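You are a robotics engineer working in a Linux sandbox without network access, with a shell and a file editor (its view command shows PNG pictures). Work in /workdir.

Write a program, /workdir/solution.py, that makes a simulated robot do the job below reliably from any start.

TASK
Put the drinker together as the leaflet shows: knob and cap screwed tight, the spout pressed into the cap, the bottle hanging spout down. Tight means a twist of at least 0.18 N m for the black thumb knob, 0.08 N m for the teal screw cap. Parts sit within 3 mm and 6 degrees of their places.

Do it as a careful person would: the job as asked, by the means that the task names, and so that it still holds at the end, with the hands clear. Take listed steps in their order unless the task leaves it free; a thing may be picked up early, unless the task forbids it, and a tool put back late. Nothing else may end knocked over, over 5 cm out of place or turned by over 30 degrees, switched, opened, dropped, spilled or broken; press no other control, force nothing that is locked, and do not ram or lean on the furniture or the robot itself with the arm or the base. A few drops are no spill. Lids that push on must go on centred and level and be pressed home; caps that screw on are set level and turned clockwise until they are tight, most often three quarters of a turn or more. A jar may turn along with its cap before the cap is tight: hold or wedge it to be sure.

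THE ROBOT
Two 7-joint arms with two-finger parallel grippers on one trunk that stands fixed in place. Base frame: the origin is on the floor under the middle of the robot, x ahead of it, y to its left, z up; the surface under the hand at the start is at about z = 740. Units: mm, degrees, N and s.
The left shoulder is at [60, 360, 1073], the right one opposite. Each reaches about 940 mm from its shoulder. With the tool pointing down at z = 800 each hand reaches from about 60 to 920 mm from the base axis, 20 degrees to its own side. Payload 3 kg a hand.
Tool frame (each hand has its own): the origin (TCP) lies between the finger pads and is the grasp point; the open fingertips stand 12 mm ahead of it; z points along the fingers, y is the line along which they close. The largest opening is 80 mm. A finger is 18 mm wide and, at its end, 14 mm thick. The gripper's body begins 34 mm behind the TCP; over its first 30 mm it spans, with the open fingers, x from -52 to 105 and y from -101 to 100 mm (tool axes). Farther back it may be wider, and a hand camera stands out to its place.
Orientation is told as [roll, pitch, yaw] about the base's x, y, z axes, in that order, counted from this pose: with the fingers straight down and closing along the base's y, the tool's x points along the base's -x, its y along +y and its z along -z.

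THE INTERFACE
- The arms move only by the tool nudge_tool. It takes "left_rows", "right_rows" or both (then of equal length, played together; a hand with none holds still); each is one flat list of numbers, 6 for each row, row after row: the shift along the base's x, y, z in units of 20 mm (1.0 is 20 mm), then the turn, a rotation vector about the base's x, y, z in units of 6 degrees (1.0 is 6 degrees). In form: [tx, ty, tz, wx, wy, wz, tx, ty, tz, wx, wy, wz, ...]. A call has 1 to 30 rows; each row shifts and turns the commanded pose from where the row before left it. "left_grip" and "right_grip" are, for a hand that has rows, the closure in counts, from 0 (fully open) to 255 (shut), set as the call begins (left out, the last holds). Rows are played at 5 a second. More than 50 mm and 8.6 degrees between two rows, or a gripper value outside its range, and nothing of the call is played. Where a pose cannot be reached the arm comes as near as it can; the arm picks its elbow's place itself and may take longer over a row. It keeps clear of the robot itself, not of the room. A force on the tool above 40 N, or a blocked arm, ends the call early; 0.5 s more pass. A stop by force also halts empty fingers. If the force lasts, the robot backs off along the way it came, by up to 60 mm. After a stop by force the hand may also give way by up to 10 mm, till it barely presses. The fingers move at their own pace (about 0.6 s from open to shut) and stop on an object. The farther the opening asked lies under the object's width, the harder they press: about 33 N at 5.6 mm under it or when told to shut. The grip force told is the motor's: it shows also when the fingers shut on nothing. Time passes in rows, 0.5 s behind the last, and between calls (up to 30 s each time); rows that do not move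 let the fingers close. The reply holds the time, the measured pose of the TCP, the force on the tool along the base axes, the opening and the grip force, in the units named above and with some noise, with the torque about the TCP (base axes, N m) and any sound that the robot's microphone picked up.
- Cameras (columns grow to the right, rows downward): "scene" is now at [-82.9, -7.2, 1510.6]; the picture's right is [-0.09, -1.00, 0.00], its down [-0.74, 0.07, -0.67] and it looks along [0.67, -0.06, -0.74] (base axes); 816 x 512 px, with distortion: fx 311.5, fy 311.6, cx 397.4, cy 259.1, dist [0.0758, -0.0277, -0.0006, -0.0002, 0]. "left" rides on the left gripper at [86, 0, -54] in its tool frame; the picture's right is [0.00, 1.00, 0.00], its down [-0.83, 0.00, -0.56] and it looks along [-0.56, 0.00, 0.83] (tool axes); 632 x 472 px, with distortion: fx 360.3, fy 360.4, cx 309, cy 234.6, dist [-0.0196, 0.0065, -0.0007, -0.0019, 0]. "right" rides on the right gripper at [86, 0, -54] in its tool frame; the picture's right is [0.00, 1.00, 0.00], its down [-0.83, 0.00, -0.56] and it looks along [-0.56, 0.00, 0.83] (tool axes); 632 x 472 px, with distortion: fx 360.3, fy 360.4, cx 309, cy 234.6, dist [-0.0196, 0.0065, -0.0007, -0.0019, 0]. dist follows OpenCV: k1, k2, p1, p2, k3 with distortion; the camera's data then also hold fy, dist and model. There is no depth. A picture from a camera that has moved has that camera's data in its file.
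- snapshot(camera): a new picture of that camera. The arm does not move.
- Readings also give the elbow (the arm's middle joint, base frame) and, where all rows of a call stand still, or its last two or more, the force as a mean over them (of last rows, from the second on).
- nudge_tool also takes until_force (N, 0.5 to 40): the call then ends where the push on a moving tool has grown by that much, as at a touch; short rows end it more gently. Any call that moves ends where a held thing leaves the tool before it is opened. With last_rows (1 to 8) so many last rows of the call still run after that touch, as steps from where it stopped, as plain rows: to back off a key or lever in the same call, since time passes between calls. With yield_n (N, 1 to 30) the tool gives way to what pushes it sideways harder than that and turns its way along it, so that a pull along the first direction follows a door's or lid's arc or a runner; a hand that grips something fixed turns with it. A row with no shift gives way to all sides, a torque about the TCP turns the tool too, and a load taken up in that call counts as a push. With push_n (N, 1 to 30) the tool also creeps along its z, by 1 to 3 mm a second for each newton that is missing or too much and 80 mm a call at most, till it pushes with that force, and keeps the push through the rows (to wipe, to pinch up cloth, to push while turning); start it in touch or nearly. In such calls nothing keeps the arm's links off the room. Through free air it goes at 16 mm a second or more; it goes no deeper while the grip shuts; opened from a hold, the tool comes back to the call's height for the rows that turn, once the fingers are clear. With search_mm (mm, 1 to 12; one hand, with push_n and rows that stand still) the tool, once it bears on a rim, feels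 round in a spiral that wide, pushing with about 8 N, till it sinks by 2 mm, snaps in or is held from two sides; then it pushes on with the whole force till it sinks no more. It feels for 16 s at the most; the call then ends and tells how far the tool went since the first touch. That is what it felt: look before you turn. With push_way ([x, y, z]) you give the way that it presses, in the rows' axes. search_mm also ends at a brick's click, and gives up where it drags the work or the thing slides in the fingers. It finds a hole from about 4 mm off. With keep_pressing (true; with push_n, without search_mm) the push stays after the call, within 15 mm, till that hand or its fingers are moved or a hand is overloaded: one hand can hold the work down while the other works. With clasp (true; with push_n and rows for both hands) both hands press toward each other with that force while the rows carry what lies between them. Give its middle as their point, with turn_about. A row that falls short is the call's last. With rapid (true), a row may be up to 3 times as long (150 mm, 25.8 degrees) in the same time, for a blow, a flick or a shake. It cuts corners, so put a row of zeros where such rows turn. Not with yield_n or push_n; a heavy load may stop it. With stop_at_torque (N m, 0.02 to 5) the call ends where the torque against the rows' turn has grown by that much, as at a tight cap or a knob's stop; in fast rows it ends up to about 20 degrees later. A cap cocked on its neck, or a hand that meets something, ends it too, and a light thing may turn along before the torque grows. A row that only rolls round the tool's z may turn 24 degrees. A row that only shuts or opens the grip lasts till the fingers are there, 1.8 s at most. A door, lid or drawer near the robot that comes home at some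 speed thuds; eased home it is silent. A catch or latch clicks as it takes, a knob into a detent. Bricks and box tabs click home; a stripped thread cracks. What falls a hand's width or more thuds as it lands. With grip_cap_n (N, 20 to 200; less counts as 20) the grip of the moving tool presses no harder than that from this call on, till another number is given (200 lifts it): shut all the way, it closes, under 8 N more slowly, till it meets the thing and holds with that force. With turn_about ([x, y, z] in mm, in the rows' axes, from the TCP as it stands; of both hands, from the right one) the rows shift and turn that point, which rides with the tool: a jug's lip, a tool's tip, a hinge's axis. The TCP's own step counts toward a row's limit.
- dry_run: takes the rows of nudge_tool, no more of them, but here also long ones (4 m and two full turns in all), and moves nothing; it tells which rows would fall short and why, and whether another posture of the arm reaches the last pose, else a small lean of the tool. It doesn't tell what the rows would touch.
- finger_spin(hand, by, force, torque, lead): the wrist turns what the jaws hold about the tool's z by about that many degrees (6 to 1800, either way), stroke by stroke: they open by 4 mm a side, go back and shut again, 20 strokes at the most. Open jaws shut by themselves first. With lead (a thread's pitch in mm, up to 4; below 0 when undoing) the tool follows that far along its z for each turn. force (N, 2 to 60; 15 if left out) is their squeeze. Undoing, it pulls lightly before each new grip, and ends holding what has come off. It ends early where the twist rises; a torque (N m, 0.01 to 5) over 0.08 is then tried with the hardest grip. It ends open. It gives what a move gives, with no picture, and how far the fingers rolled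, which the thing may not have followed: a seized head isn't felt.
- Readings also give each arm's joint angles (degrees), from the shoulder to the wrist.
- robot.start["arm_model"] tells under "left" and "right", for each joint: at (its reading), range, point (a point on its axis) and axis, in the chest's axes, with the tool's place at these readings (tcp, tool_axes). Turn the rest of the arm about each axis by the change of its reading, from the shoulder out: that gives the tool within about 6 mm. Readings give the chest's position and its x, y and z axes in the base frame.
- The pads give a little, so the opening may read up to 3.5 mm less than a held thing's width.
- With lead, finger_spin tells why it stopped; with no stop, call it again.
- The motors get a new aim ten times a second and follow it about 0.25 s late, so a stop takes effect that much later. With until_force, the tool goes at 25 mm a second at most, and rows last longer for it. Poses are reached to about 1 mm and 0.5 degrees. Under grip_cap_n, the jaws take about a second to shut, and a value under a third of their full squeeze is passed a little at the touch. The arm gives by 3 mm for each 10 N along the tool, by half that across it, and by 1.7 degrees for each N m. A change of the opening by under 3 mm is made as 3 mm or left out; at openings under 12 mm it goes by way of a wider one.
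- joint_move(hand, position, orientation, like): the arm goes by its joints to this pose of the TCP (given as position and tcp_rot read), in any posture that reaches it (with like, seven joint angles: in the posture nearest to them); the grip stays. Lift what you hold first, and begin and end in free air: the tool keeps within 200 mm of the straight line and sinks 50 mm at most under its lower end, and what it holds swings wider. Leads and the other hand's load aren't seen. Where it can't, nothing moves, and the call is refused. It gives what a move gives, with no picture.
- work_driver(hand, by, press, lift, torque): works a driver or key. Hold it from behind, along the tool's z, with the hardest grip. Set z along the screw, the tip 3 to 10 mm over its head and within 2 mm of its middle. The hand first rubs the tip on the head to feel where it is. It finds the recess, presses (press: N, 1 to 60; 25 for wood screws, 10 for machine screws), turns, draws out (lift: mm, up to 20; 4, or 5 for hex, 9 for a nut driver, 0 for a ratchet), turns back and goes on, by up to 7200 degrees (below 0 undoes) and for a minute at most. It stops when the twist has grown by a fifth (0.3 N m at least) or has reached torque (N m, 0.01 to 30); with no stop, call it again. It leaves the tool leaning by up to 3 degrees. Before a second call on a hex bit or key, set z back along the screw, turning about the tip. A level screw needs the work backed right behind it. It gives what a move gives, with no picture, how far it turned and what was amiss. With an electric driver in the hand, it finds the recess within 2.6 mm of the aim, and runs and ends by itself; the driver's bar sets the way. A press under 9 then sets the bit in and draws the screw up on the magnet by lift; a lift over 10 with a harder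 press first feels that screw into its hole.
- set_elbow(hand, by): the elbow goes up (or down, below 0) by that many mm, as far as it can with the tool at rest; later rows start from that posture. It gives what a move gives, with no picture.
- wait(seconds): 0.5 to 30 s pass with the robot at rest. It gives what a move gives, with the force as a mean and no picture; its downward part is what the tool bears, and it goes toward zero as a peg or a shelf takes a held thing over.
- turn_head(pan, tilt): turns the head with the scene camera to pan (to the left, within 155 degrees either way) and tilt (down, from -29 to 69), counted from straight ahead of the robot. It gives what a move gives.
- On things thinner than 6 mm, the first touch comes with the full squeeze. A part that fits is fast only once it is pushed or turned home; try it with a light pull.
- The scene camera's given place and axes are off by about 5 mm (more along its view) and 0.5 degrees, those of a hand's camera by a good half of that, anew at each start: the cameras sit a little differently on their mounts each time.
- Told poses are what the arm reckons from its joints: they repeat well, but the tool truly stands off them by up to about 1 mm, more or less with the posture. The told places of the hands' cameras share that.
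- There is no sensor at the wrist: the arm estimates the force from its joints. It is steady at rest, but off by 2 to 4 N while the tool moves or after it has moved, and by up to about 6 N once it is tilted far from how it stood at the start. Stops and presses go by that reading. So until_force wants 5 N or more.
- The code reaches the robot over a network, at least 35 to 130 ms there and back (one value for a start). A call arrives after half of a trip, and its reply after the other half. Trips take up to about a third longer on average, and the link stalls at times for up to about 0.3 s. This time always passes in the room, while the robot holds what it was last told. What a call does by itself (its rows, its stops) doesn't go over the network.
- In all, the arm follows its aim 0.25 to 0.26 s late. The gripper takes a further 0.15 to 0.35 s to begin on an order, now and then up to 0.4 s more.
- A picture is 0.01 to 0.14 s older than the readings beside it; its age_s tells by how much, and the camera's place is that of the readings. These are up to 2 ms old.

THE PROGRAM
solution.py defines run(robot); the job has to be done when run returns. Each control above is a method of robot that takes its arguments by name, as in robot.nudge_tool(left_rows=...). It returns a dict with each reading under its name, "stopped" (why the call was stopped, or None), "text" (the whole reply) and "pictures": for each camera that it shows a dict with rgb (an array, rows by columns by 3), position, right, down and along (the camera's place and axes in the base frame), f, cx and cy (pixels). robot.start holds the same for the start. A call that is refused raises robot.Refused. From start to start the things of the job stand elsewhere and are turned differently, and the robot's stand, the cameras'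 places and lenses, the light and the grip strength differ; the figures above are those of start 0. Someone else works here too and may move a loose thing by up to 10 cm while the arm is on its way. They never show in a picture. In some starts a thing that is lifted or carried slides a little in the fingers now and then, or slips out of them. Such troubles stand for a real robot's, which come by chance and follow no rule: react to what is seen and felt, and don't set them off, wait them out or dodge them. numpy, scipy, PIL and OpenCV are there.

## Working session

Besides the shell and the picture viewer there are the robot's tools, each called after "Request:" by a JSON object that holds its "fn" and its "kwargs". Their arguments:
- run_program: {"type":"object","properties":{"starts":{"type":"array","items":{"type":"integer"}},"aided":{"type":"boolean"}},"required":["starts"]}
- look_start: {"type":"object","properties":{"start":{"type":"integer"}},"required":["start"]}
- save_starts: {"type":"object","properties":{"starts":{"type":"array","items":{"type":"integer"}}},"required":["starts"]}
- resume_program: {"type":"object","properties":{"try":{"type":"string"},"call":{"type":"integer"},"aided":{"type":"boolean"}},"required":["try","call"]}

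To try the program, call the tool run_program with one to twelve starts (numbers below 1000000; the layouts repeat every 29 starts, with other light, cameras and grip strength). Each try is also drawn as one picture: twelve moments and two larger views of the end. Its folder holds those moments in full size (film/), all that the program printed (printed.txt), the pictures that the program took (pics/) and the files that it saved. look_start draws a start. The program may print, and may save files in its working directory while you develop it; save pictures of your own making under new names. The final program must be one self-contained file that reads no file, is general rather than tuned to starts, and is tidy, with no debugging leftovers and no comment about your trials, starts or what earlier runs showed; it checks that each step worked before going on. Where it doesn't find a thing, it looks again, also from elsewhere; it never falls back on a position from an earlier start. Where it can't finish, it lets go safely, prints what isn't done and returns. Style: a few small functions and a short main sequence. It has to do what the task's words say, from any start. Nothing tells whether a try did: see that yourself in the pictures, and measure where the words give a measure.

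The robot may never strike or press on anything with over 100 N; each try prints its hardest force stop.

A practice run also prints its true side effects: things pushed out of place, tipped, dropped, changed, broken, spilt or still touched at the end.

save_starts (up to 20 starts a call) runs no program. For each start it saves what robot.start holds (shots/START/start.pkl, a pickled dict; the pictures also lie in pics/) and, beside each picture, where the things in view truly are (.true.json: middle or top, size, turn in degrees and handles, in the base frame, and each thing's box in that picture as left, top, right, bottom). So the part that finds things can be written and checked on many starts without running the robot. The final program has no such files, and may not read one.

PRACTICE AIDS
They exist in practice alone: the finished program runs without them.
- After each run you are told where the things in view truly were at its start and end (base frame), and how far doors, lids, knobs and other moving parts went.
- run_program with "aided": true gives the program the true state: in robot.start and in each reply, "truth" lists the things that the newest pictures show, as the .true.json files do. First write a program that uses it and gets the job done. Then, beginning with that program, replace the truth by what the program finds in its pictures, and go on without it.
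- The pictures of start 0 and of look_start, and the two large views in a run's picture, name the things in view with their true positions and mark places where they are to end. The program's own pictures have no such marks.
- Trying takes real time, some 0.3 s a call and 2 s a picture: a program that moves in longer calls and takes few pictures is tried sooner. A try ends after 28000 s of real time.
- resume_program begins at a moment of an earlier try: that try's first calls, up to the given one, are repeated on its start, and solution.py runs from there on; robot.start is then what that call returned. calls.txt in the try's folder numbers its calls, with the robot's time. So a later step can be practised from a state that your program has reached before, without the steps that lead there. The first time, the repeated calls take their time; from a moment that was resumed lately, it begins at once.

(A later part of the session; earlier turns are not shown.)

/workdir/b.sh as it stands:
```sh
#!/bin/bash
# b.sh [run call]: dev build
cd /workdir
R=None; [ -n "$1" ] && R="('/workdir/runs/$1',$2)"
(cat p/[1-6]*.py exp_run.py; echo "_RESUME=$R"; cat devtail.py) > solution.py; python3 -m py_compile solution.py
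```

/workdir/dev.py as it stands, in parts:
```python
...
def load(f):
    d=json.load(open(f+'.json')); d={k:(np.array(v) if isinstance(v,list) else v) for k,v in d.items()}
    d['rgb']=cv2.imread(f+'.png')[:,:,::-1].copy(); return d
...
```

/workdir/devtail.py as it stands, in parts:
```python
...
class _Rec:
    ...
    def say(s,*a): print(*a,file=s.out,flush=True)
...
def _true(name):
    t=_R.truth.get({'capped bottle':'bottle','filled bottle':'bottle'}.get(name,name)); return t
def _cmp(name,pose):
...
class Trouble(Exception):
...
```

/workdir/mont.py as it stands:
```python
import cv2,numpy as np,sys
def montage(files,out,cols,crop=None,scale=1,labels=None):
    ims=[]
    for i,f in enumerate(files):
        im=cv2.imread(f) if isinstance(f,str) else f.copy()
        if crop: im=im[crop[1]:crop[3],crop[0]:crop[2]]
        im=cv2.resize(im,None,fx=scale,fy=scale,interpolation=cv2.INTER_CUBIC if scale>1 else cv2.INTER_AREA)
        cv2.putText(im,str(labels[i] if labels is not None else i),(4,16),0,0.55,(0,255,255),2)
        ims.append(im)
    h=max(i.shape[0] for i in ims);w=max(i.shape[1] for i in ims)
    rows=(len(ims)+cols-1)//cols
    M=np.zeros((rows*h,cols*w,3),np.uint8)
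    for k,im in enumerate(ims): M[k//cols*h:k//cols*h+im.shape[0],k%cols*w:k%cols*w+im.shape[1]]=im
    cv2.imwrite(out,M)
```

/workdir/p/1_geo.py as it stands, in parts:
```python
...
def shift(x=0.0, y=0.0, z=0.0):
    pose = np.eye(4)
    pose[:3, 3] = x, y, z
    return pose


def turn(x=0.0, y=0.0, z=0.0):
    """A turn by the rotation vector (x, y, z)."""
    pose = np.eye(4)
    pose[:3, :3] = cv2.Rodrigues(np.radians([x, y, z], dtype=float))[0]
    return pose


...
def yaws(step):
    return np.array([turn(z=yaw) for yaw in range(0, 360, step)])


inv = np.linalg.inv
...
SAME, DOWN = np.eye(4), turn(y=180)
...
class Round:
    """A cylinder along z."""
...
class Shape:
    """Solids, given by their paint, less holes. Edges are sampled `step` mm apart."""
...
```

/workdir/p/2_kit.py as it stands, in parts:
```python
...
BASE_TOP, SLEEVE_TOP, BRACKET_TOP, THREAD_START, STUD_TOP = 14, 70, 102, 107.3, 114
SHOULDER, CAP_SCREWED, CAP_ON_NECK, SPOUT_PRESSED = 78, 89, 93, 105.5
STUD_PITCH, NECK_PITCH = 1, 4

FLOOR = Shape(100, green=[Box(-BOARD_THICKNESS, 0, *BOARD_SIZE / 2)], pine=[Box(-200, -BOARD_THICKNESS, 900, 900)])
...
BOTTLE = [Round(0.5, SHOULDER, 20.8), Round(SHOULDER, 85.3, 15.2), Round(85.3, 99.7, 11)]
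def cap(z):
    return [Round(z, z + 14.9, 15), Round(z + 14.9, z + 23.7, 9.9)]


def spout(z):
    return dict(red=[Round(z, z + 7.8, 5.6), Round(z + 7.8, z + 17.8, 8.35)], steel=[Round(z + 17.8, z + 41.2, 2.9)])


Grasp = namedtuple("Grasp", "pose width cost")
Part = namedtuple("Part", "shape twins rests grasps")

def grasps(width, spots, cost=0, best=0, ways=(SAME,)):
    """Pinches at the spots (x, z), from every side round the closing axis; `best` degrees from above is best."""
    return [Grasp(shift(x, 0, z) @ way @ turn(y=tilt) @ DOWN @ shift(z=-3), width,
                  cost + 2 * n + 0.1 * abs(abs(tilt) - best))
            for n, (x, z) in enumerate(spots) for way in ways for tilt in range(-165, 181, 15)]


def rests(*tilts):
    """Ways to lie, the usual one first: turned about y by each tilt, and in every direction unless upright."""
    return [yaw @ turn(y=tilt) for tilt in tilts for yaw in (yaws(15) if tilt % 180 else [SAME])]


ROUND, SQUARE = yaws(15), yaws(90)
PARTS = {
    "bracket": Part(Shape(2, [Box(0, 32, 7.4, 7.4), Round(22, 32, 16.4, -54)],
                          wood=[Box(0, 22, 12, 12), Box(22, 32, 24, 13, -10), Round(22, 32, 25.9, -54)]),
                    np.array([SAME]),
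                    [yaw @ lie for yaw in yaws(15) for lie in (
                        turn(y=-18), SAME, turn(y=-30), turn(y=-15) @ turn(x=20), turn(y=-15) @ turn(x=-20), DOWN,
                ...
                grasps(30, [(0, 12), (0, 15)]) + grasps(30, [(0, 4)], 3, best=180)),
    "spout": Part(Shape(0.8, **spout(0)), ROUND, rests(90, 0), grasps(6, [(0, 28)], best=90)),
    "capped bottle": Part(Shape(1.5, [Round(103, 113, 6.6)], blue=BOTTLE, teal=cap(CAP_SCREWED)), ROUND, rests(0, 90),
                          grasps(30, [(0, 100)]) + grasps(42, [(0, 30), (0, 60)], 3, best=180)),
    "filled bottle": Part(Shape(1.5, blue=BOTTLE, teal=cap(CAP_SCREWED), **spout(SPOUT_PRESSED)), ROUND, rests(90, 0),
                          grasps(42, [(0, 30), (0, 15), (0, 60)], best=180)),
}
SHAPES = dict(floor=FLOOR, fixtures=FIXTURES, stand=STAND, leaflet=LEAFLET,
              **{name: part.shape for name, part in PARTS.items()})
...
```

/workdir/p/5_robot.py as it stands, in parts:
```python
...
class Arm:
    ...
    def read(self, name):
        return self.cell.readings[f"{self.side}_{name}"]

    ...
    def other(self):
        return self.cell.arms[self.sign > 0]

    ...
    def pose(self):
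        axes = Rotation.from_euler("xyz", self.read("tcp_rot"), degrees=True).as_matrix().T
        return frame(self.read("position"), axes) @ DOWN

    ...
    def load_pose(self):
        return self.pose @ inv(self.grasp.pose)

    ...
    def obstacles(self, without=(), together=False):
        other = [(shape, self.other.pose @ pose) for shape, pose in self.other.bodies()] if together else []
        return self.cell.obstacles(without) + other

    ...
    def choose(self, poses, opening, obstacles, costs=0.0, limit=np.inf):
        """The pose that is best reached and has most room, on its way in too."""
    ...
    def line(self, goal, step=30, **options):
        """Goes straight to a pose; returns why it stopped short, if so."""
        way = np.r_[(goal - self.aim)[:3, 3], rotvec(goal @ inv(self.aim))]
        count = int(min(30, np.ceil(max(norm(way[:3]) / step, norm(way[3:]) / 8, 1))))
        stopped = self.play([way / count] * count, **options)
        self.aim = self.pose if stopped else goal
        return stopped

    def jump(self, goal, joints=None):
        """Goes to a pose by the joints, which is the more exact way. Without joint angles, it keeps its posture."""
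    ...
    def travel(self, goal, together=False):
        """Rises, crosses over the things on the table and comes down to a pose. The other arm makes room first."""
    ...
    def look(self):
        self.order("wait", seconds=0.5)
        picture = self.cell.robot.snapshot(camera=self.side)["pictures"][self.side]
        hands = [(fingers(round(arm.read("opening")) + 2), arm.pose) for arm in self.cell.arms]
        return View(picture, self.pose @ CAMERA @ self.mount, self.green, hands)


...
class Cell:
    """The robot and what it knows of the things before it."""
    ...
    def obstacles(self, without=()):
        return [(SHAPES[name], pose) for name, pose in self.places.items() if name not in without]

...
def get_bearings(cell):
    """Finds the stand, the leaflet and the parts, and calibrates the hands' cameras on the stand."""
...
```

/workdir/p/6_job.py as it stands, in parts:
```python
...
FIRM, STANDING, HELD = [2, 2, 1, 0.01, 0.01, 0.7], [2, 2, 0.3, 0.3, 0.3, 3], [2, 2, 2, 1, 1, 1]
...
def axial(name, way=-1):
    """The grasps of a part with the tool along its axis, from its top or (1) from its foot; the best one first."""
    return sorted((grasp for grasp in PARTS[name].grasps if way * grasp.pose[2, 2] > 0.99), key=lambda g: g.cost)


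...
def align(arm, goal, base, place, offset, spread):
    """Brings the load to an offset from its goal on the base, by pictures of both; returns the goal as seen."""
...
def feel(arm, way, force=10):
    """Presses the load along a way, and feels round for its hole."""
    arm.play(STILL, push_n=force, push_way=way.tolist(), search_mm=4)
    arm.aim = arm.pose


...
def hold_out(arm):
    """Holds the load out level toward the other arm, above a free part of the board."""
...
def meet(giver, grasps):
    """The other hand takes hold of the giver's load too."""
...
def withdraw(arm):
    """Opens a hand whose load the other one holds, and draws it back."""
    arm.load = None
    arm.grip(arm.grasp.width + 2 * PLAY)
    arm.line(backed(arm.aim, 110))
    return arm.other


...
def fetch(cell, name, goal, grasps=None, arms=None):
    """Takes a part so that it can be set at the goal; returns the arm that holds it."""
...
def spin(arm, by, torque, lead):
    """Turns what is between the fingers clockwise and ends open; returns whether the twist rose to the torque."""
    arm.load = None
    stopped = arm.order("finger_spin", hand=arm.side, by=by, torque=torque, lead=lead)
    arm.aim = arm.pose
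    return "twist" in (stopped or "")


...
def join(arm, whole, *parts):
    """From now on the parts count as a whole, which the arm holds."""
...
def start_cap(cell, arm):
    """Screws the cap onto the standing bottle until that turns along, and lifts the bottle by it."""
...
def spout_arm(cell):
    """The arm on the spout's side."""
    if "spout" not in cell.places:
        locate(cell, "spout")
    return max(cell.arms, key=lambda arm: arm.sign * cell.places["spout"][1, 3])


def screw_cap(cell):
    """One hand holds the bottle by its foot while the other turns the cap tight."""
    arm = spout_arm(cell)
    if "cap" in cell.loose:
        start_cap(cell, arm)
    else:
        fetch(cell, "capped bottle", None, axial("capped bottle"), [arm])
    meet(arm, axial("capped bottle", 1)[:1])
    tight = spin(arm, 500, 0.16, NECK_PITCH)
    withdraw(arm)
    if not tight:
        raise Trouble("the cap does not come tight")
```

```bash
cd /workdir && awk '/#93 /{f=1} f' runs/020_start0/trace.txt | cut -c1-330
```

```text
   #93 193s joint r [ 542.7   49.9 1021.8] [ -15.3   89.8 -105.2] F [-1.6 -0.2  1.3] M [-0.65, 0.07, -0.12] op 29.5  
 @95 judge capped bottle n0 v1 score 0.27 err [-1.3 -1.8 -0. ] tilt 90/90 at [ 544.  102. 1021.] 1.0s
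 in hand capped bottle: origin [  0.    0.7 100.1] change [0.3 0.2 0. ] turn [-0.1  0.2  0. ]
   #96 218s nudge l [ 520.   379.9 1107.1] [0.  0.2 0. ] F [ 2.5 -1.4 -0.1] M [0.11, 0.39, 0.02] op 61.9 {'left_grip': 57} 
   #97 221s joint l [ 544.   253.  1021.8] [-89.9   0.2  -0.4] F [ 2.6 -1.1  0.7] M [0.23, -0.01, -0.21] op 61.9  
   #98 222s joint l [ 543.4  172.7 1021.6] [-89.9   0.2  -0.5] F [1.8 1.5 2.8] M [0.39, 0.12, 0.01] op 61.9  
 @100 judge capped bottle n1 v1 score 0.48 err [ 0.6 -1.3  0.4] tilt 90/90 at [ 543.  103. 1021.] 0.2s
   #101 225s joint l [ 544.4  147.1 1020.9] [-89.8   0.2  -0.3] F [3.4 0.4 1.5] M [0.13, 0.11, -0.19] op 61.9  
   #102 226s nudge l [ 543.8  124.7 1020.9] [-89.8   0.2  -0.4] F [3.2 1.7 1.5] M [0.22, 0.14, -0.2] op 61.9 {'until_force': 8} 
   #103 228s nudge l [ 543.6  124.6 1021.1] [-90.1   0.2  -0.4] F [3.  1.4 1.7] M [0.17, 0.06, -0.13] op 41.0 {'left_grip': 255} 
   #104 268s finge r [ 543.3   54.7 1021.5] [90.8 50.3  1. ] F [-3.1  0.   0.5] M [-0.48, 0.01, -0.15] op 45.7 {'by': 500, 'torque': 0.16, 'lead': 4} fingers rolled: 500.0 | strokes: 4
   #105 270s nudge r [ 543.3   54.7 1021.5] [90.8 50.3  1. ] F [-3.1  0.   0.6] M [-0.49, 0.0, -0.14] op 50.8 {'right_grip': 95} 
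   #106 271s nudge r [ 543.3  -54.4 1020.9] [90.7 50.3  0.6] F [-1.  -0.9 -1.3] M [-0.3, 0.12, -0.16] op 50.8  
!! TROUBLE the cap does not come tight
Traceback (most recent call last):
  File "solution.py", line 1454, in run
    try: _run(_R)
         ~~~~^^^^
  File "solution.py", line 1374, in run
    screw_cap(cell)
    ~~~~~~~~~^^^^^^
  File "solution.py", line 1370, in screw_cap
    raise Trouble("the cap does not come tight")
<run_path>.Trouble: the cap does not come tight
```

View /workdir/runs/020_start0/film.png

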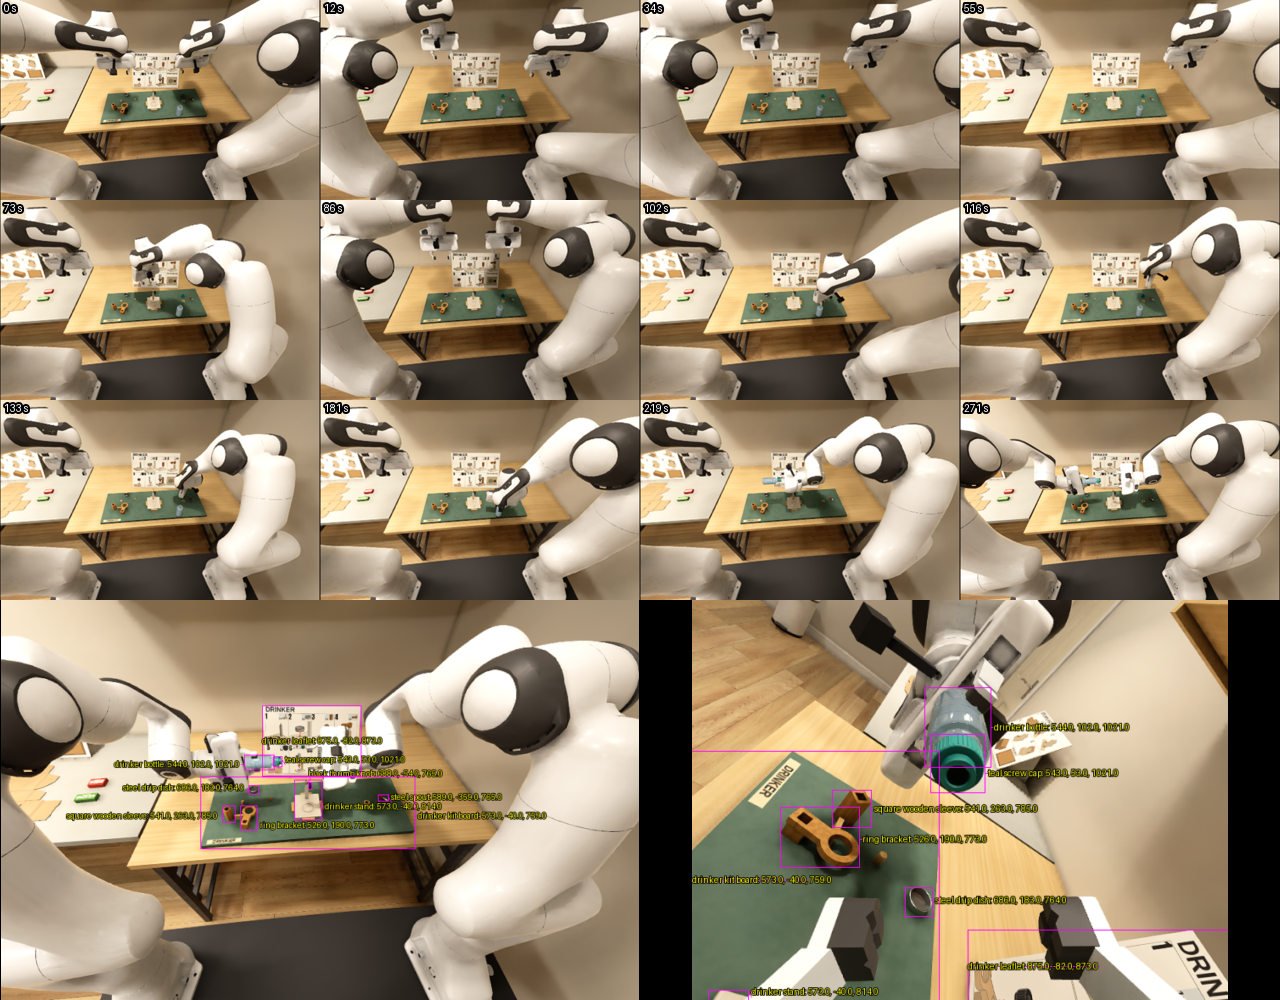

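```bash
cd /workdir && cat > exp_run.py <<'E'
def rep(robot,tag):
    c,b=robot.truth['cap'],robot.truth['bottle']
    robot.say(tag,'cap',c['centre'],c.get('turn'),'bottle',b['centre'],b.get('turn'), {k:v for k,v in c.items() if k not in('centre','box','name')})
def run(robot):
    cell=Cell(robot)
    get_bearings(cell)
    arm = spout_arm(cell)
    start_cap(cell, arm)
    meet(arm, axial("capped bottle", 1)[:1])
    spin(arm, 500, 0.16, NECK_PITCH)
    arm.look(); rep(robot,'a')
    for k in range(5):
        t=spin(arm,90,0.16,3); arm.look(); rep(robot,f'b{t}')
        if t: break
    for tq in (0.2,0.3,0.45):
        t=spin(arm,45,tq,3); arm.look(); rep(robot,f'c{t}')
    withdraw(arm); arm.look()
    robot.say('END',len(robot.log)-1)
E
./b.sh 020_start0 104
```

```text
(no output)
```

Request:
{"fn": "resume_program", "kwargs": {"try": "020_start0", "call": 104, "aided": true}}

```text
start 0: the program ran to its end; ended at 369 s after 18 calls; force stops 0; side effects: drinker bottle is still touched; picture: runs/021_start0/film.png
truly, at the start (base frame, mm): steel drip dish middle [686.0, 183.0, 764.0], turned -135.0 degrees; square wooden sleeve middle [541.0, 263.0, 785.0], turned 131.0 degrees; ring bracket middle [526.0, 190.0, 773.0], turned 78.0 degrees; drinker bottle middle [448.0, -219.0, 807.0], turned 101.0 degrees; black thumb knob middle [688.0, -54.0, 765.0], turned 35.0 degrees; teal screw cap middle [631.0, -295.0, 769.0], turned 88.0 degrees; steel spout middle [590.0, -360.0, 765.0], turned -142.0 degrees; drinker stand middle [573.0, -40.0, 814.0], turned -90.0 degrees; drinker kit board middle [573.0, -40.0, 759.0], turned -90.0 degrees; drinker leaflet middle [875.0, -82.0, 873.0], turned -96.0 degrees
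truly, at the end (base frame, mm): steel drip dish middle [686.0, 183.0, 764.0], turned -135.0 degrees; square wooden sleeve middle [541.0, 263.0, 785.0], turned 131.0 degrees; ring bracket middle [526.0, 190.0, 773.0], turned 78.0 degrees; drinker bottle middle [544.0, 102.0, 1021.0], turned 0.0 degrees; black thumb knob middle [688.0, -54.0, 765.0], turned 35.0 degrees; teal screw cap middle [543.0, 54.0, 1021.0], turned 0.0 degrees; steel spout middle [589.0, -359.0, 765.0], turned 128.0 degrees; drinker stand middle [573.0, -40.0, 814.0], turned -90.0 degrees; drinker kit board middle [573.0, -40.0, 759.0], turned -90.0 degrees; drinker leaflet middle [875.0, -82.0, 873.0], turned -96.0 degrees
real 109s cpu 26s
```

```bash
cd /workdir && awk '/#104 /{f=1} f' runs/021_start0/trace.txt | cut -c1-400
```

```text
   #104 268s finge r [ 543.3   54.7 1021.5] [90.8 50.3  1. ] F [-3.1  0.   0.5] M [-0.48, 0.01, -0.15] op 45.7 {'by': 500, 'torque': 0.16, 'lead': 4} fingers rolled: 500.0 | strokes: 4
a cap [543.0, 53.0, 1021.0] None bottle [544.0, 102.0, 1021.0] None {'size': [30.0, 30.0, 24.0], 'yaw': 179.0, 'tilt': 90, 'foot_top_z': [1002.0, 1041.0]}
   #107 311s finge r [ 543.4   54.9 1021. ] [-90.   40.2 179.7] F [-1.6  0.5  0.8] M [-0.44, 0.07, -0.05] op 46.1 {'by': 90, 'torque': 0.16, 'lead': 3} fingers rolled: 63.0 | strokes: 3 | stopped: the twist at the wrist rose to the torque asked for
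bTrue cap [543.0, 54.0, 1021.0] None bottle [544.0, 102.0, 1021.0] None {'size': [30.0, 30.0, 24.0], 'yaw': 1.0, 'tilt': 90, 'foot_top_z': [1005.0, 1038.0]}
   #110 332s finge r [ 543.5   55.  1020.9] [ -83.2   88.2 -173.5] F [-2.7  0.9  0.1] M [-0.35, 0.18, -0.18] op 45.4 {'by': 45, 'torque': 0.2, 'lead': 3} fingers rolled: 2.0 | strokes: 2 | stopped: the twist at the wrist rose to the torque asked for
cTrue cap [544.0, 54.0, 1021.0] None bottle [544.0, 102.0, 1021.0] None {'size': [30.0, 30.0, 24.0], 'yaw': 1.0, 'tilt': 90, 'foot_top_z': [1004.0, 1038.0]}
   #113 348s finge r [ 543.3   54.8 1021.1] [ -89.3   64.5 -179.8] F [-1.9 -0.7 -0.3] M [-0.37, 0.13, -0.23] op 45.4 {'by': 45, 'torque': 0.3, 'lead': 3} fingers rolled: 20.0 | strokes: 2 | stopped: the twist at the wrist rose to the torque asked for
cTrue cap [543.0, 54.0, 1021.0] None bottle [544.0, 102.0, 1021.0] None {'size': [30.0, 30.0, 24.0], 'yaw': 1.0, 'tilt': 90, 'foot_top_z': [1005.0, 1038.0]}
   #116 364s finge r [ 543.4   55.1 1022.1] [ -86.8   80.8 -177.2] F [-2.6 -0.6  1.8] M [-0.46, 0.05, -0.15] op 45.7 {'by': 45, 'torque': 0.45, 'lead': 3} fingers rolled: 45.0 | strokes: 2
cFalse cap [543.0, 54.0, 1021.0] None bottle [544.0, 102.0, 1021.0] None {'size': [30.0, 30.0, 24.0], 'yaw': 0.0, 'tilt': 90, 'foot_top_z': [1004.0, 1038.0]}
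   #119 366s nudge r [ 543.4   55.1 1022.1] [ -86.8   80.8 -177.2] F [-2.6 -0.5  1.8] M [-0.48, 0.06, -0.15] op 50.8 {'right_grip': 95} 
   #120 368s nudge r [ 542.5  -54.6 1022.4] [ -86.5   80.8 -177. ] F [-2.   0.   0.6] M [-0.51, -0.01, -0.25] op 50.8  
END 122
```

```bash
cd /workdir && python3 - <<'E'
import json,glob
for s in range(29):
    fs=glob.glob(f'shots/{s}/pics/*.true.json'); T={}
    for f in fs:
        d=json.load(open(f))
        for t in (d if isinstance(d,list) else d.get('things',[])): T[t['name']]=t
    st=T.get('drinker stand',{}).get('centre')
    out=[]
    for n in ('steel spout','teal screw cap','drinker bottle','black thumb knob','steel drip dish','square wooden sleeve','ring bracket'):
        t=T.get(n)
        out.append(f"{n.split()[-1][:3]} "+(f"{int(t['centre'][0]-st[0])},{int(t['centre'][1]-st[1])},{int(t['centre'][2])} t{t['tilt']}" if t and st else '-'))
    print(s,st and [int(v) for v in st[:2]],' | '.join(out), T.get('steel spout',{}).get('foot_top_z'))
E
cat lib.py | head -80; cat data.py | head -60
```

```text
0 [573, -40] spo 17,-320,765 t90 | cap 58,-255,769 t0 | bot -125,-179,807 t0 | kno 115,-14,765 t0 | dis 113,223,764 t0 | sle -32,303,785 t0 | bra -47,230,773 t0 [757.0, 774.0]
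1 [523, -40] spo 135,-169,765 t90 | cap -135,87,769 t0 | bot -62,-147,807 t0 | kno 96,-7,765 t0 | dis -89,172,764 t0 | sle -119,-76,785 t0 | bra 69,341,766 t18 [757.0, 774.0]
2 [573, 10] spo -128,-29,765 t90 | cap 96,-21,769 t0 | bot -108,-116,807 t0 | kno 134,202,765 t0 | dis -119,32,764 t0 | sle 46,-181,785 t0 | bra -95,238,766 t18 [757.0, 774.0]
3 [573, 10] spo -146,-95,765 t90 | cap 66,-98,769 t0 | bot 55,-284,807 t0 | kno -36,204,765 t0 | dis -34,138,764 t0 | sle 143,191,785 t0 | bra 74,238,766 t18 [757.0, 774.0]
4 [573, -40] spo -25,-84,765 t90 | cap -69,-216,769 t0 | bot -20,161,807 t0 | kno 117,142,765 t0 | dis -137,-95,764 t0 | sle 119,16,785 t0 | bra -45,256,773 t0 [757.0, 774.0]
5 [673, 10] spo -108,-116,765 t90 | cap 30,127,769 t0 | bot -7,-117,807 t0 | kno -97,-39,765 t0 | dis 120,-73,764 t0 | sle -54,150,785 t0 | bra 68,216,766 t18 [757.0, 774.0]
6 [473, -90] spo 121,-3,765 t90 | cap -118,-164,769 t0 | bot -69,-313,807 t0 | kno -42,222,765 t0 | dis -9,154,764 t0 | sle -119,114,785 t0 | bra 159,306,760 t32 [755.0, 775.0]
7 [523, 10] spo 66,-297,765 t90 | cap -2,84,769 t0 | bot -145,23,807 t0 | kno -7,301,765 t0 | dis 60,229,764 t0 | sle 0,-160,785 t0 | bra -99,236,766 t18 [757.0, 774.0]
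8 [623, -90] spo 131,-57,765 t90 | cap 53,-241,769 t0 | bot -75,-212,807 t0 | kno 92,98,765 t0 | dis -137,63,764 t0 | sle 99,-180,785 t0 | bra -59,207,766 t18 [757.0, 774.0]
9 [623, 60] spo 137,-94,765 t90 | cap -84,-223,769 t0 | bot 63,-187,807 t0 | kno 107,259,765 t0 | dis -108,-60,764 t0 | sle -46,96,785 t0 | bra 2,356,766 t18 [757.0, 774.0]
10 [523, 10] spo 139,26,765 t90 | cap 100,-274,769 t0 | bot 17,-175,807 t0 | kno 133,77,765 t0 | dis -26,180,764 t0 | sle 212,261,752 t90 | bra -140,177,766 t18 [757.0, 774.0]
11 [623, -40] spo -106,-36,765 t90 | cap 63,-287,769 t0 | bot 54,116,807 t0 | kno 131,268,765 t0 | dis 110,45,764 t0 | sle 127,-103,785 t0 | bra 6,340,766 t18 [757.0, 774.0]
12 [623, 10] spo 137,-115,765 t90 | cap 52,-265,769 t0 | bot -30,109,807 t0 | kno 121,268,765 t0 | dis -74,184,764 t0 | sle -93,22,785 t0 | bra -31,308,766 t18 [757.0, 774.0]
13 [623, -40] spo -128,-54,765 t90 | cap 48,-206,769 t0 | bot 126,-9,807 t0 | kno -135,105,765 t0 | dis -112,34,764 t0 | sle -85,254,785 t0 | bra 180,275,758 t30 [755.0, 775.0]
14 None spo - | cap - | bot - | kno - | dis - | sle - | bra - [757.0, 774.0]
15 [623, 60] spo 116,40,765 t90 | cap -51,-252,769 t0 | bot -52,-315,807 t0 | kno 96,-45,765 t0 | dis -121,-142,764 t0 | sle 134,-110,785 t0 | bra -27,129,766 t18 [757.0, 774.0]
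16 [523, -90] spo -150,-32,765 t90 | cap 107,-8,769 t0 | bot -92,-162,807 t0 | kno -5,88,765 t0 | dis -129,161,764 t0 | sle -50,338,785 t0 | bra 69,255,766 t18 [757.0, 774.0]
17 [673, 10] spo 23,-177,765 t90 | cap 87,-294,769 t0 | bot -135,80,807 t0 | kno 139,21,765 t0 | dis 121,-62,764 t0 | sle -63,310,785 t0 | bra 24,350,766 t18 [757.0, 774.0]
18 [573, 60] spo 131,21,765 t90 | cap 132,-185,769 t0 | bot 4,-188,807 t0 | kno 4,289,765 t0 | dis -2,116,764 t0 | sle -139,-89,785 t0 | bra 85,293,766 t18 [757.0, 774.0]
19 [523, -40] spo 60,-157,765 t90 | cap 123,97,769 t0 | bot -24,-294,807 t0 | kno 34,336,765 t0 | dis -83,147,764 t0 | sle -13,263,785 t0 | bra -129,-37,754 t4 [757.0, 774.0]
20 [623, 110] spo -55,-102,765 t90 | cap -45,-315,769 t0 | bot 58,-314,807 t0 | kno -82,292,765 t0 | dis -107,126,764 t0 | sle -122,-17,785 t0 | bra 34,276,769 t25 [757.0, 774.0]
21 [623, 10] spo -2,-210,765 t90 | cap -115,-206,769 t0 | bot 79,-208,807 t0 | kno 194,262,748 t180 | dis 103,86,764 t0 | sle 21,181,785 t0 | bra -61,227,773 t0 [757.0, 774.0]
22 [573, 10] spo -25,-316,765 t90 | cap -128,-215,769 t0 | bot 118,-110,807 t0 | kno -126,0,765 t0 | dis 8,325,764 t0 | sle 45,-106,785 t0 | bra 62,210,766 t18 [757.0, 774.0]
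23 [523, 10] spo -92,-268,765 t90 | cap -42,-190,769 t0 | bot -138,80,807 t0 | kno 144,-131,765 t0 | dis -126,-8,764 t0 | sle 143,193,785 t0 | bra 30,348,766 t18 [757.0, 774.0]
24 [573, -40] spo 30,-339,765 t90 | cap -112,151,769 t0 | bot -118,-157,807 t0 | kno -118,220,765 t0 | dis -110,-23,764 t0 | sle -107,60,785 t0 | bra 13,122,771 t6 [757.0, 774.0]
25 [473, 10] spo 31,-122,765 t90 | cap -118,-156,769 t0 | bot -148,-23,807 t0 | kno -55,285,765 t0 | dis 115,64,764 t0 | sle -9,209,785 t0 | bra -154,164,760 t32 [755.0, 775.0]
26 [573, -40] spo -85,-83,765 t90 | cap -129,-141,769 t0 | bot 101,-168,807 t0 | kno -57,92,765 t0 | dis 10,101,764 t0 | sle -19,172,785 t0 | bra 30,343,766 t18 [757.0, 774.0]
27 [573, 60] spo -66,-249,765 t90 | cap 61,-169,769 t0 | bot 36,-332,807 t0 | kno -27,-94,765 t0 | dis 109,-60,764 t0 | sle 56,320,785 t0 | bra -29,138,766 t18 [757.0, 774.0]
28 [523, -90] spo -118,-222,765 t90 | cap 76,-268,769 t0 | bot 130,-191,807 t0 | kno 144,71,765 t0 | dis 88,163,764 t0 | sle -30,100,785 t0 | bra -72,298,773 t0 [757.0, 774.0]
import os,glob,time,sys,pickle
for _f in sorted(glob.glob('/workdir/p/[0-9]*.py')): exec(compile(open(_f).read(),_f,'exec'))
from mont import montage
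np.set_printoptions(precision=2,suppress=True,linewidth=200)
NAMES={'drinker stand':'stand','teal screw cap':'cap','steel spout':'spout','drinker bottle':'bottle','ring bracket':'bracket','square wooden sleeve':'sleeve','steel drip dish':'dish','black thumb knob':'knob'}
def draw(view,things,s=3,pad=15,gamma=.75,full=False):
    px=np.vstack([view.pixels(sh.hull,P) for sh,P in things])
    lo=np.clip(px.min(0)-pad,0,view.limit).astype(int); hi=np.clip(px.max(0)+pad,0,view.limit).astype(int)
    if full: lo=np.zeros(2,int); hi=view.limit
    if (hi-lo).min()<4: return np.zeros((20,20,3),np.uint8)
    if s>20: s=s/(hi-lo).max()
    im=(255*(view.rgb[lo[1]:hi[1],lo[0]:hi[0],::-1]/255)**gamma).astype(np.uint8)
    im=cv2.resize(im,None,fx=s,fy=s,interpolation=cv2.INTER_CUBIC)
    for sh,P in things:
        p,t=view.edges(sh,P)
        for u in (view.pixels(p,P)-lo+.5)*s-.5: cv2.circle(im,tuple(np.round(u*16).astype(int)),10,(255,0,255),-1,cv2.LINE_AA,4)
    return cv2.rotate(im,cv2.ROTATE_180)
from lib import *
def dec(p): return dict(p,rgb=cv2.imdecode(p['rgb'],1))
def tool(r,h): return frame(r[h+'_position'],Rotation.from_euler('xyz',r[h+'_tcp_rot'],degrees=True).as_matrix().T)@DOWN
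def shots(run):
    """-> {call: (hand,picture,tool,opening)}, truth"""
    log=pickle.load(open(run+'/log.pkl','rb')); out={}; T={}; last=log[0][2]
    for i,(n,k,r) in enumerate(log):
        if isinstance(r,str): continue
        for t in r.get('truth') or []: T.setdefault(NAMES.get(t['name'],t['name']),t)
        if n=='snapshot':
            h=k['camera']; out[i]=(h,dec(r['pictures'][h]))+((tool(last,h),last[h+'_opening']) if h!='scene' else (None,None))
        else: last=r
    for h in('left','right'):
        I=[i for i in out if out[i][0]==h]
        if not I: continue
        told=np.array([frame(out[i][1]['position'],[out[i][1][k] for k in('right','down','along')]) for i in I]); nom=np.array([out[i][2] for i in I])@CAMERA
        et=np.median((told-nom)[:,:3,3],0); eR=np.median(rotvec(told@inv(nom)),0)
        for i,c in zip(I,told):
            c2=inv(turn(*eR))@c; c2[:3,3]=c[:3,3]-et; out[i]=(h,out[i][1],c2@inv(CAMERA),out[i][3])
    return out,T
def V(s,M=SAME,green=None,screens=()): return View(s[1],s[2]@CAMERA@M,green,[(fingers(round(s[3])),s[2])]+list(screens))
```

```bash
cd /workdir && python3 - <<'E'
s=open('p/2_kit.py').read()
s=s.replace('''SHOULDER, CAP_SCREWED, CAP_ON_NECK, SPOUT_PRESSED = 78, 89, 93, 105.5
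STUD_PITCH, NECK_PITCH = 1, 4
''','''SHOULDER, CAP_ON_NECK, CAP_STARTED, CAP_TIGHT, SPOUT_PRESSED = 78, 93, 91, 86.4, 102.3
STUD_PITCH, NECK_PITCH = 1, 3
''')
s=s.replace('''def grasps(width, spots, cost=0, best=0, ways=(SAME,)):
    """Pinches at the spots (x, z), from every side round the closing axis; `best` degrees from above is best."""
    return [Grasp(shift(x, 0, z) @ way @ turn(y=tilt) @ DOWN @ shift(z=-3), width,''','''def grasps(width, spots, cost=0, best=0, ways=(SAME,), ahead=3):
    """Pinches at the spots (x, z), from every side round the closing axis; `best` degrees from above is best."""
    return [Grasp(shift(x, 0, z) @ way @ turn(y=tilt) @ DOWN @ shift(z=-ahead), width,''')
a=s.index('    "spout": Part('); b=s.index('}\nSHAPES')
s=s[:a]+'''    "spout": Part(Shape(0.8, **spout(0)), ROUND, rests(90, 0),
                  grasps(6, [(0, 28.5)], best=90, ahead=6.5) + grasps(16.5, [(0, 13)], 10, best=90, ahead=6.5)),
    "capped bottle": capped(CAP_STARTED),
    "shut bottle": capped(CAP_TIGHT),
    "whole bottle": Part(Shape(1.5, blue=BOTTLE, teal=cap(CAP_TIGHT), **spout(SPOUT_PRESSED)), ROUND, rests(90, 0),
                         grasps(42, [(0, 30), (0, 15), (0, 60)], best=180)),
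'''+s[b:]
s=s.replace('''ROUND, SQUARE = yaws(15), yaws(90)
''','''def capped(z):
    """The bottle with its cap at this height."""
    return Part(Shape(1.5, [Round(z + 14, z + 24, 6.6)], blue=BOTTLE, teal=cap(z)), ROUND, rests(0, 90),
                grasps(30, [(0, z + 11)]) + grasps(42, [(0, 30), (0, 60)], 3, best=180))


ROUND, SQUARE = yaws(15), yaws(90)
''')
open('p/2_kit.py','w').write(s)

s=open('p/6_job.py').read()
a=s.index('def screw_cap')
s=s[:a]+'''def hand_over(cell, name):
    """One hand takes the bottle by its cap, and the other one by its foot; returns the first."""
    arm = cell.holder(name) or fetch(cell, name, None, axial(name)[:1], [spout_arm(cell)])
    meet(arm, axial(name, 1)[:1])
    return arm


def screw_cap(cell):
    """One hand holds the bottle by its foot while the other turns the cap tight."""
    if "cap" in cell.loose:
        start_cap(cell, spout_arm(cell))
    arm = hand_over(cell, "capped bottle")
    tight = spin(arm, 1080, 0.18, NECK_PITCH)
    holder = withdraw(arm)
    if not tight:
        raise Trouble("the cap does not come tight")
    join(holder, "shut bottle", "capped bottle")


def press_spout(cell):
    holder = cell.holder("shut bottle") or withdraw(hand_over(cell, "shut bottle"))
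    pinch = [grasp for grasp in PARTS["spout"].grasps if grasp.pose[2, 0] < -0.99][:1]
    arm = cell.holder("spout") or fetch(cell, "spout", None, pinch)
    hold_out(holder)
    bottle, out = holder.load_pose, holder.load_pose[:3, 2]
    tools = bottle @ shift(z=SPOUT_PRESSED + 20) @ ROUND @ arm.grasp.pose
    tool = arm.choose(tools, 20, arm.obstacles(together=True), 20 * tools[:, 2, 2]).pose
    if tool is None:
        raise Trouble("the spout cannot be brought to the cap")
    arm.travel(shift(*50 * out) @ tool, together=True)
    arm.jump(tool)
    goal = align(arm, shift(*-20 * out) @ tool @ inv(arm.grasp.pose), "shut bottle", bottle, 14 * out, HELD)
    return arm, goal, out
'''
open('p/6_job.py','w').write(s)
s=open('devtail.py').read()
s=s.replace("{'capped bottle':'bottle','filled bottle':'bottle'}.get(name,name)","'bottle' if 'bottle' in name else name")
open('devtail.py','w').write(s)
E
cat > exp_run.py <<'E'
def rep(robot,tag,arm,goal,out):
    arm.look()
    c,b=robot.truth['cap'],robot.truth['spout']
    robot.say(tag,'cap',c['centre'],'spout',b['centre'],'bottle',robot.truth['bottle']['centre'],'left',(arm.load_pose-goal)[:3,3],'F',arm.read('ft_force'),arm.other.read('ft_force'),arm.other.read('position'))
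def run(robot):
    cell=Cell(robot)
    get_bearings(cell)
    screw_cap(cell)
    arm,goal,out=press_spout(cell)
    rep(robot,'a',arm,goal,out)
    arm.line(shift(*-15*out)@arm.aim,step=1.5,until_force=6); rep(robot,'b',arm,goal,out)
    arm.line(shift(*-8*out)@arm.aim,step=1,until_force=10); rep(robot,'c',arm,goal,out)
    feel(arm,-out,30); rep(robot,'d',arm,goal,out)
    arm.line(shift(*6*out)@arm.aim,step=1,until_force=6); rep(robot,'e',arm,goal,out)
    robot.say('END',len(robot.log)-1)
E
./b.sh
```

```text
(no output)
```

Request:
{"fn": "run_program", "kwargs": {"starts": [0,28,41,32], "aided": true}}

```text
start 0: the program ran to its end; ended at 286 s after 120 calls; force stops 0; side effects: drinker bottle is still touched; picture: runs/022_start0/film.png
truly, at the start (base frame, mm): steel drip dish middle [686.0, 183.0, 764.0], turned -135.0 degrees; square wooden sleeve middle [541.0, 263.0, 785.0], turned 131.0 degrees; ring bracket middle [526.0, 190.0, 773.0], turned 78.0 degrees; drinker bottle middle [448.0, -219.0, 807.0], turned 101.0 degrees; black thumb knob middle [688.0, -54.0, 765.0], turned 35.0 degrees; teal screw cap middle [631.0, -295.0, 769.0], turned 88.0 degrees; steel spout middle [590.0, -360.0, 765.0], turned -142.0 degrees; drinker stand middle [573.0, -40.0, 814.0], turned -90.0 degrees; drinker kit board middle [573.0, -40.0, 759.0], turned -90.0 degrees; drinker leaflet middle [875.0, -82.0, 873.0], turned -96.0 degrees
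truly, at the end (base frame, mm): steel drip dish middle [686.0, 183.0, 764.0], turned -135.0 degrees; square wooden sleeve middle [541.0, 263.0, 785.0], turned 131.0 degrees; ring bracket middle [526.0, 190.0, 773.0], turned 78.0 degrees; drinker bottle middle [517.0, 380.0, 1087.0], turned -169.0 degrees; black thumb knob middle [688.0, -54.0, 765.0], turned 35.0 degrees; teal screw cap middle [519.0, 380.0, 1038.0], turned -157.0 degrees; steel spout middle [591.0, -361.0, 765.0], turned -52.0 degrees; drinker stand middle [573.0, -40.0, 814.0], turned -90.0 degrees; drinker kit board middle [573.0, -40.0, 759.0], turned -90.0 degrees; drinker leaflet middle [875.0, -82.0, 873.0], turned -96.0 degrees
<run_path>.Trouble: the right arm has no clear way
real 281s cpu 27s

start 28: the program ran to its end; ended at 340 s after 156 calls; force stops 0; side effects: drinker bottle is still touched; drinker spout is still touched; picture: runs/022_start28/film.png
truly, at the start (base frame, mm): steel drip dish middle [611.0, 73.0, 764.0], turned 146.0 degrees; square wooden sleeve middle [493.0, 10.0, 785.0], turned -45.0 degrees; ring bracket middle [451.0, 208.0, 773.0], turned 88.0 degrees; drinker bottle middle [653.0, -281.0, 807.0], turned -20.0 degrees; black thumb knob middle [667.0, -19.0, 765.0], turned -112.0 degrees; teal screw cap middle [599.0, -358.0, 769.0], turned 122.0 degrees; steel spout middle [405.0, -312.0, 765.0], turned 30.0 degrees; drinker stand middle [523.0, -90.0, 814.0], turned -90.0 degrees; drinker kit board middle [523.0, -90.0, 759.0], turned -90.0 degrees; drinker leaflet middle [817.0, -5.0, 873.0], turned -96.0 degrees
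truly, at the end (base frame, mm): square wooden sleeve middle [493.0, 10.0, 785.0], turned -45.0 degrees; ring bracket middle [451.0, 208.0, 773.0], turned 88.0 degrees; drinker bottle middle [493.0, 100.0, 1023.0], turned -176.0 degrees; black thumb knob middle [667.0, -19.0, 765.0], turned -112.0 degrees; teal screw cap middle [494.0, 51.0, 1025.0], turned 2.0 degrees; steel spout middle [495.0, 25.0, 1025.0], turned 179.0 degrees; drinker stand middle [523.0, -90.0, 814.0], turned -90.0 degrees; drinker kit board middle [523.0, -90.0, 759.0], turned -90.0 degrees; drinker leaflet middle [817.0, -5.0, 873.0], turned -96.0 degrees
real 362s cpu 33s

start 41: the program ran to its end; ended at 309 s after 127 calls; force stops 0; side effects: drinker bottle is still touched; picture: runs/022_start41/film.png
truly, at the start (base frame, mm): steel drip dish middle [549.0, 194.0, 764.0], turned 139.0 degrees; square wooden sleeve middle [530.0, 32.0, 785.0], turned 9.0 degrees; ring bracket middle [592.0, 318.0, 766.0], turned -104.0 degrees; drinker bottle middle [593.0, 119.0, 807.0], turned 105.0 degrees; black thumb knob middle [744.0, 278.0, 765.0], turned 126.0 degrees; teal screw cap middle [675.0, -255.0, 769.0], turned 58.0 degrees; steel spout middle [760.0, -105.0, 765.0], turned -18.0 degrees; drinker stand middle [623.0, 10.0, 814.0], turned -90.0 degrees; drinker kit board middle [623.0, 10.0, 759.0], turned -90.0 degrees; drinker leaflet middle [916.0, 108.0, 873.0], turned -87.0 degrees
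truly, at the end (base frame, mm): steel drip dish middle [549.0, 194.0, 764.0], turned 139.0 degrees; square wooden sleeve middle [530.0, 32.0, 785.0], turned 9.0 degrees; ring bracket middle [592.0, 318.0, 766.0], turned -104.0 degrees; drinker bottle middle [520.0, 405.0, 1086.0], turned -125.0 degrees; black thumb knob middle [744.0, 278.0, 765.0], turned 126.0 degrees; teal screw cap middle [520.0, 405.0, 1038.0], turned -109.0 degrees; steel spout middle [701.0, -99.0, 766.0], turned 116.0 degrees; drinker stand middle [623.0, 10.0, 814.0], turned -90.0 degrees; drinker kit board middle [623.0, 10.0, 759.0], turned -90.0 degrees; drinker leaflet middle [916.0, 108.0, 873.0], turned -87.0 degrees
<run_path>.Trouble: the spout is no longer where it was
real 318s cpu 33s

start 32: the program ran to its end; ended at 336 s after 157 calls; force stops 0; side effects: drinker bottle is still touched; drinker spout is still touched; picture: runs/022_start32/film.png
truly, at the start (base frame, mm): steel drip dish middle [539.0, 148.0, 764.0], turned -56.0 degrees; square wooden sleeve middle [716.0, 201.0, 785.0], turned 78.0 degrees; ring bracket middle [647.0, 248.0, 766.0], turned -171.0 degrees; drinker bottle middle [628.0, -274.0, 807.0], turned -95.0 degrees; black thumb knob middle [537.0, 214.0, 765.0], turned 21.0 degrees; teal screw cap middle [639.0, -88.0, 769.0], turned 65.0 degrees; steel spout middle [427.0, -85.0, 765.0], turned 138.0 degrees; drinker stand middle [573.0, 10.0, 814.0], turned -90.0 degrees; drinker kit board middle [573.0, 10.0, 759.0], turned -90.0 degrees; drinker leaflet middle [871.0, -5.0, 873.0], turned -83.0 degrees
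truly, at the end (base frame, mm): steel drip dish middle [539.0, 148.0, 764.0], turned -56.0 degrees; square wooden sleeve middle [716.0, 201.0, 785.0], turned 78.0 degrees; ring bracket middle [647.0, 248.0, 766.0], turned -171.0 degrees; drinker bottle middle [544.0, -100.0, 1023.0], turned -163.0 degrees; black thumb knob middle [537.0, 214.0, 765.0], turned 21.0 degrees; teal screw cap middle [544.0, -148.0, 1023.0], turned 2.0 degrees; steel spout middle [543.0, -175.0, 1024.0], turned 30.0 degrees; drinker stand middle [573.0, 10.0, 814.0], turned -90.0 degrees; drinker kit board middle [573.0, 10.0, 759.0], turned -90.0 degrees; drinker leaflet middle [871.0, -5.0, 873.0], turned -83.0 degrees
real 348s cpu 33s
```

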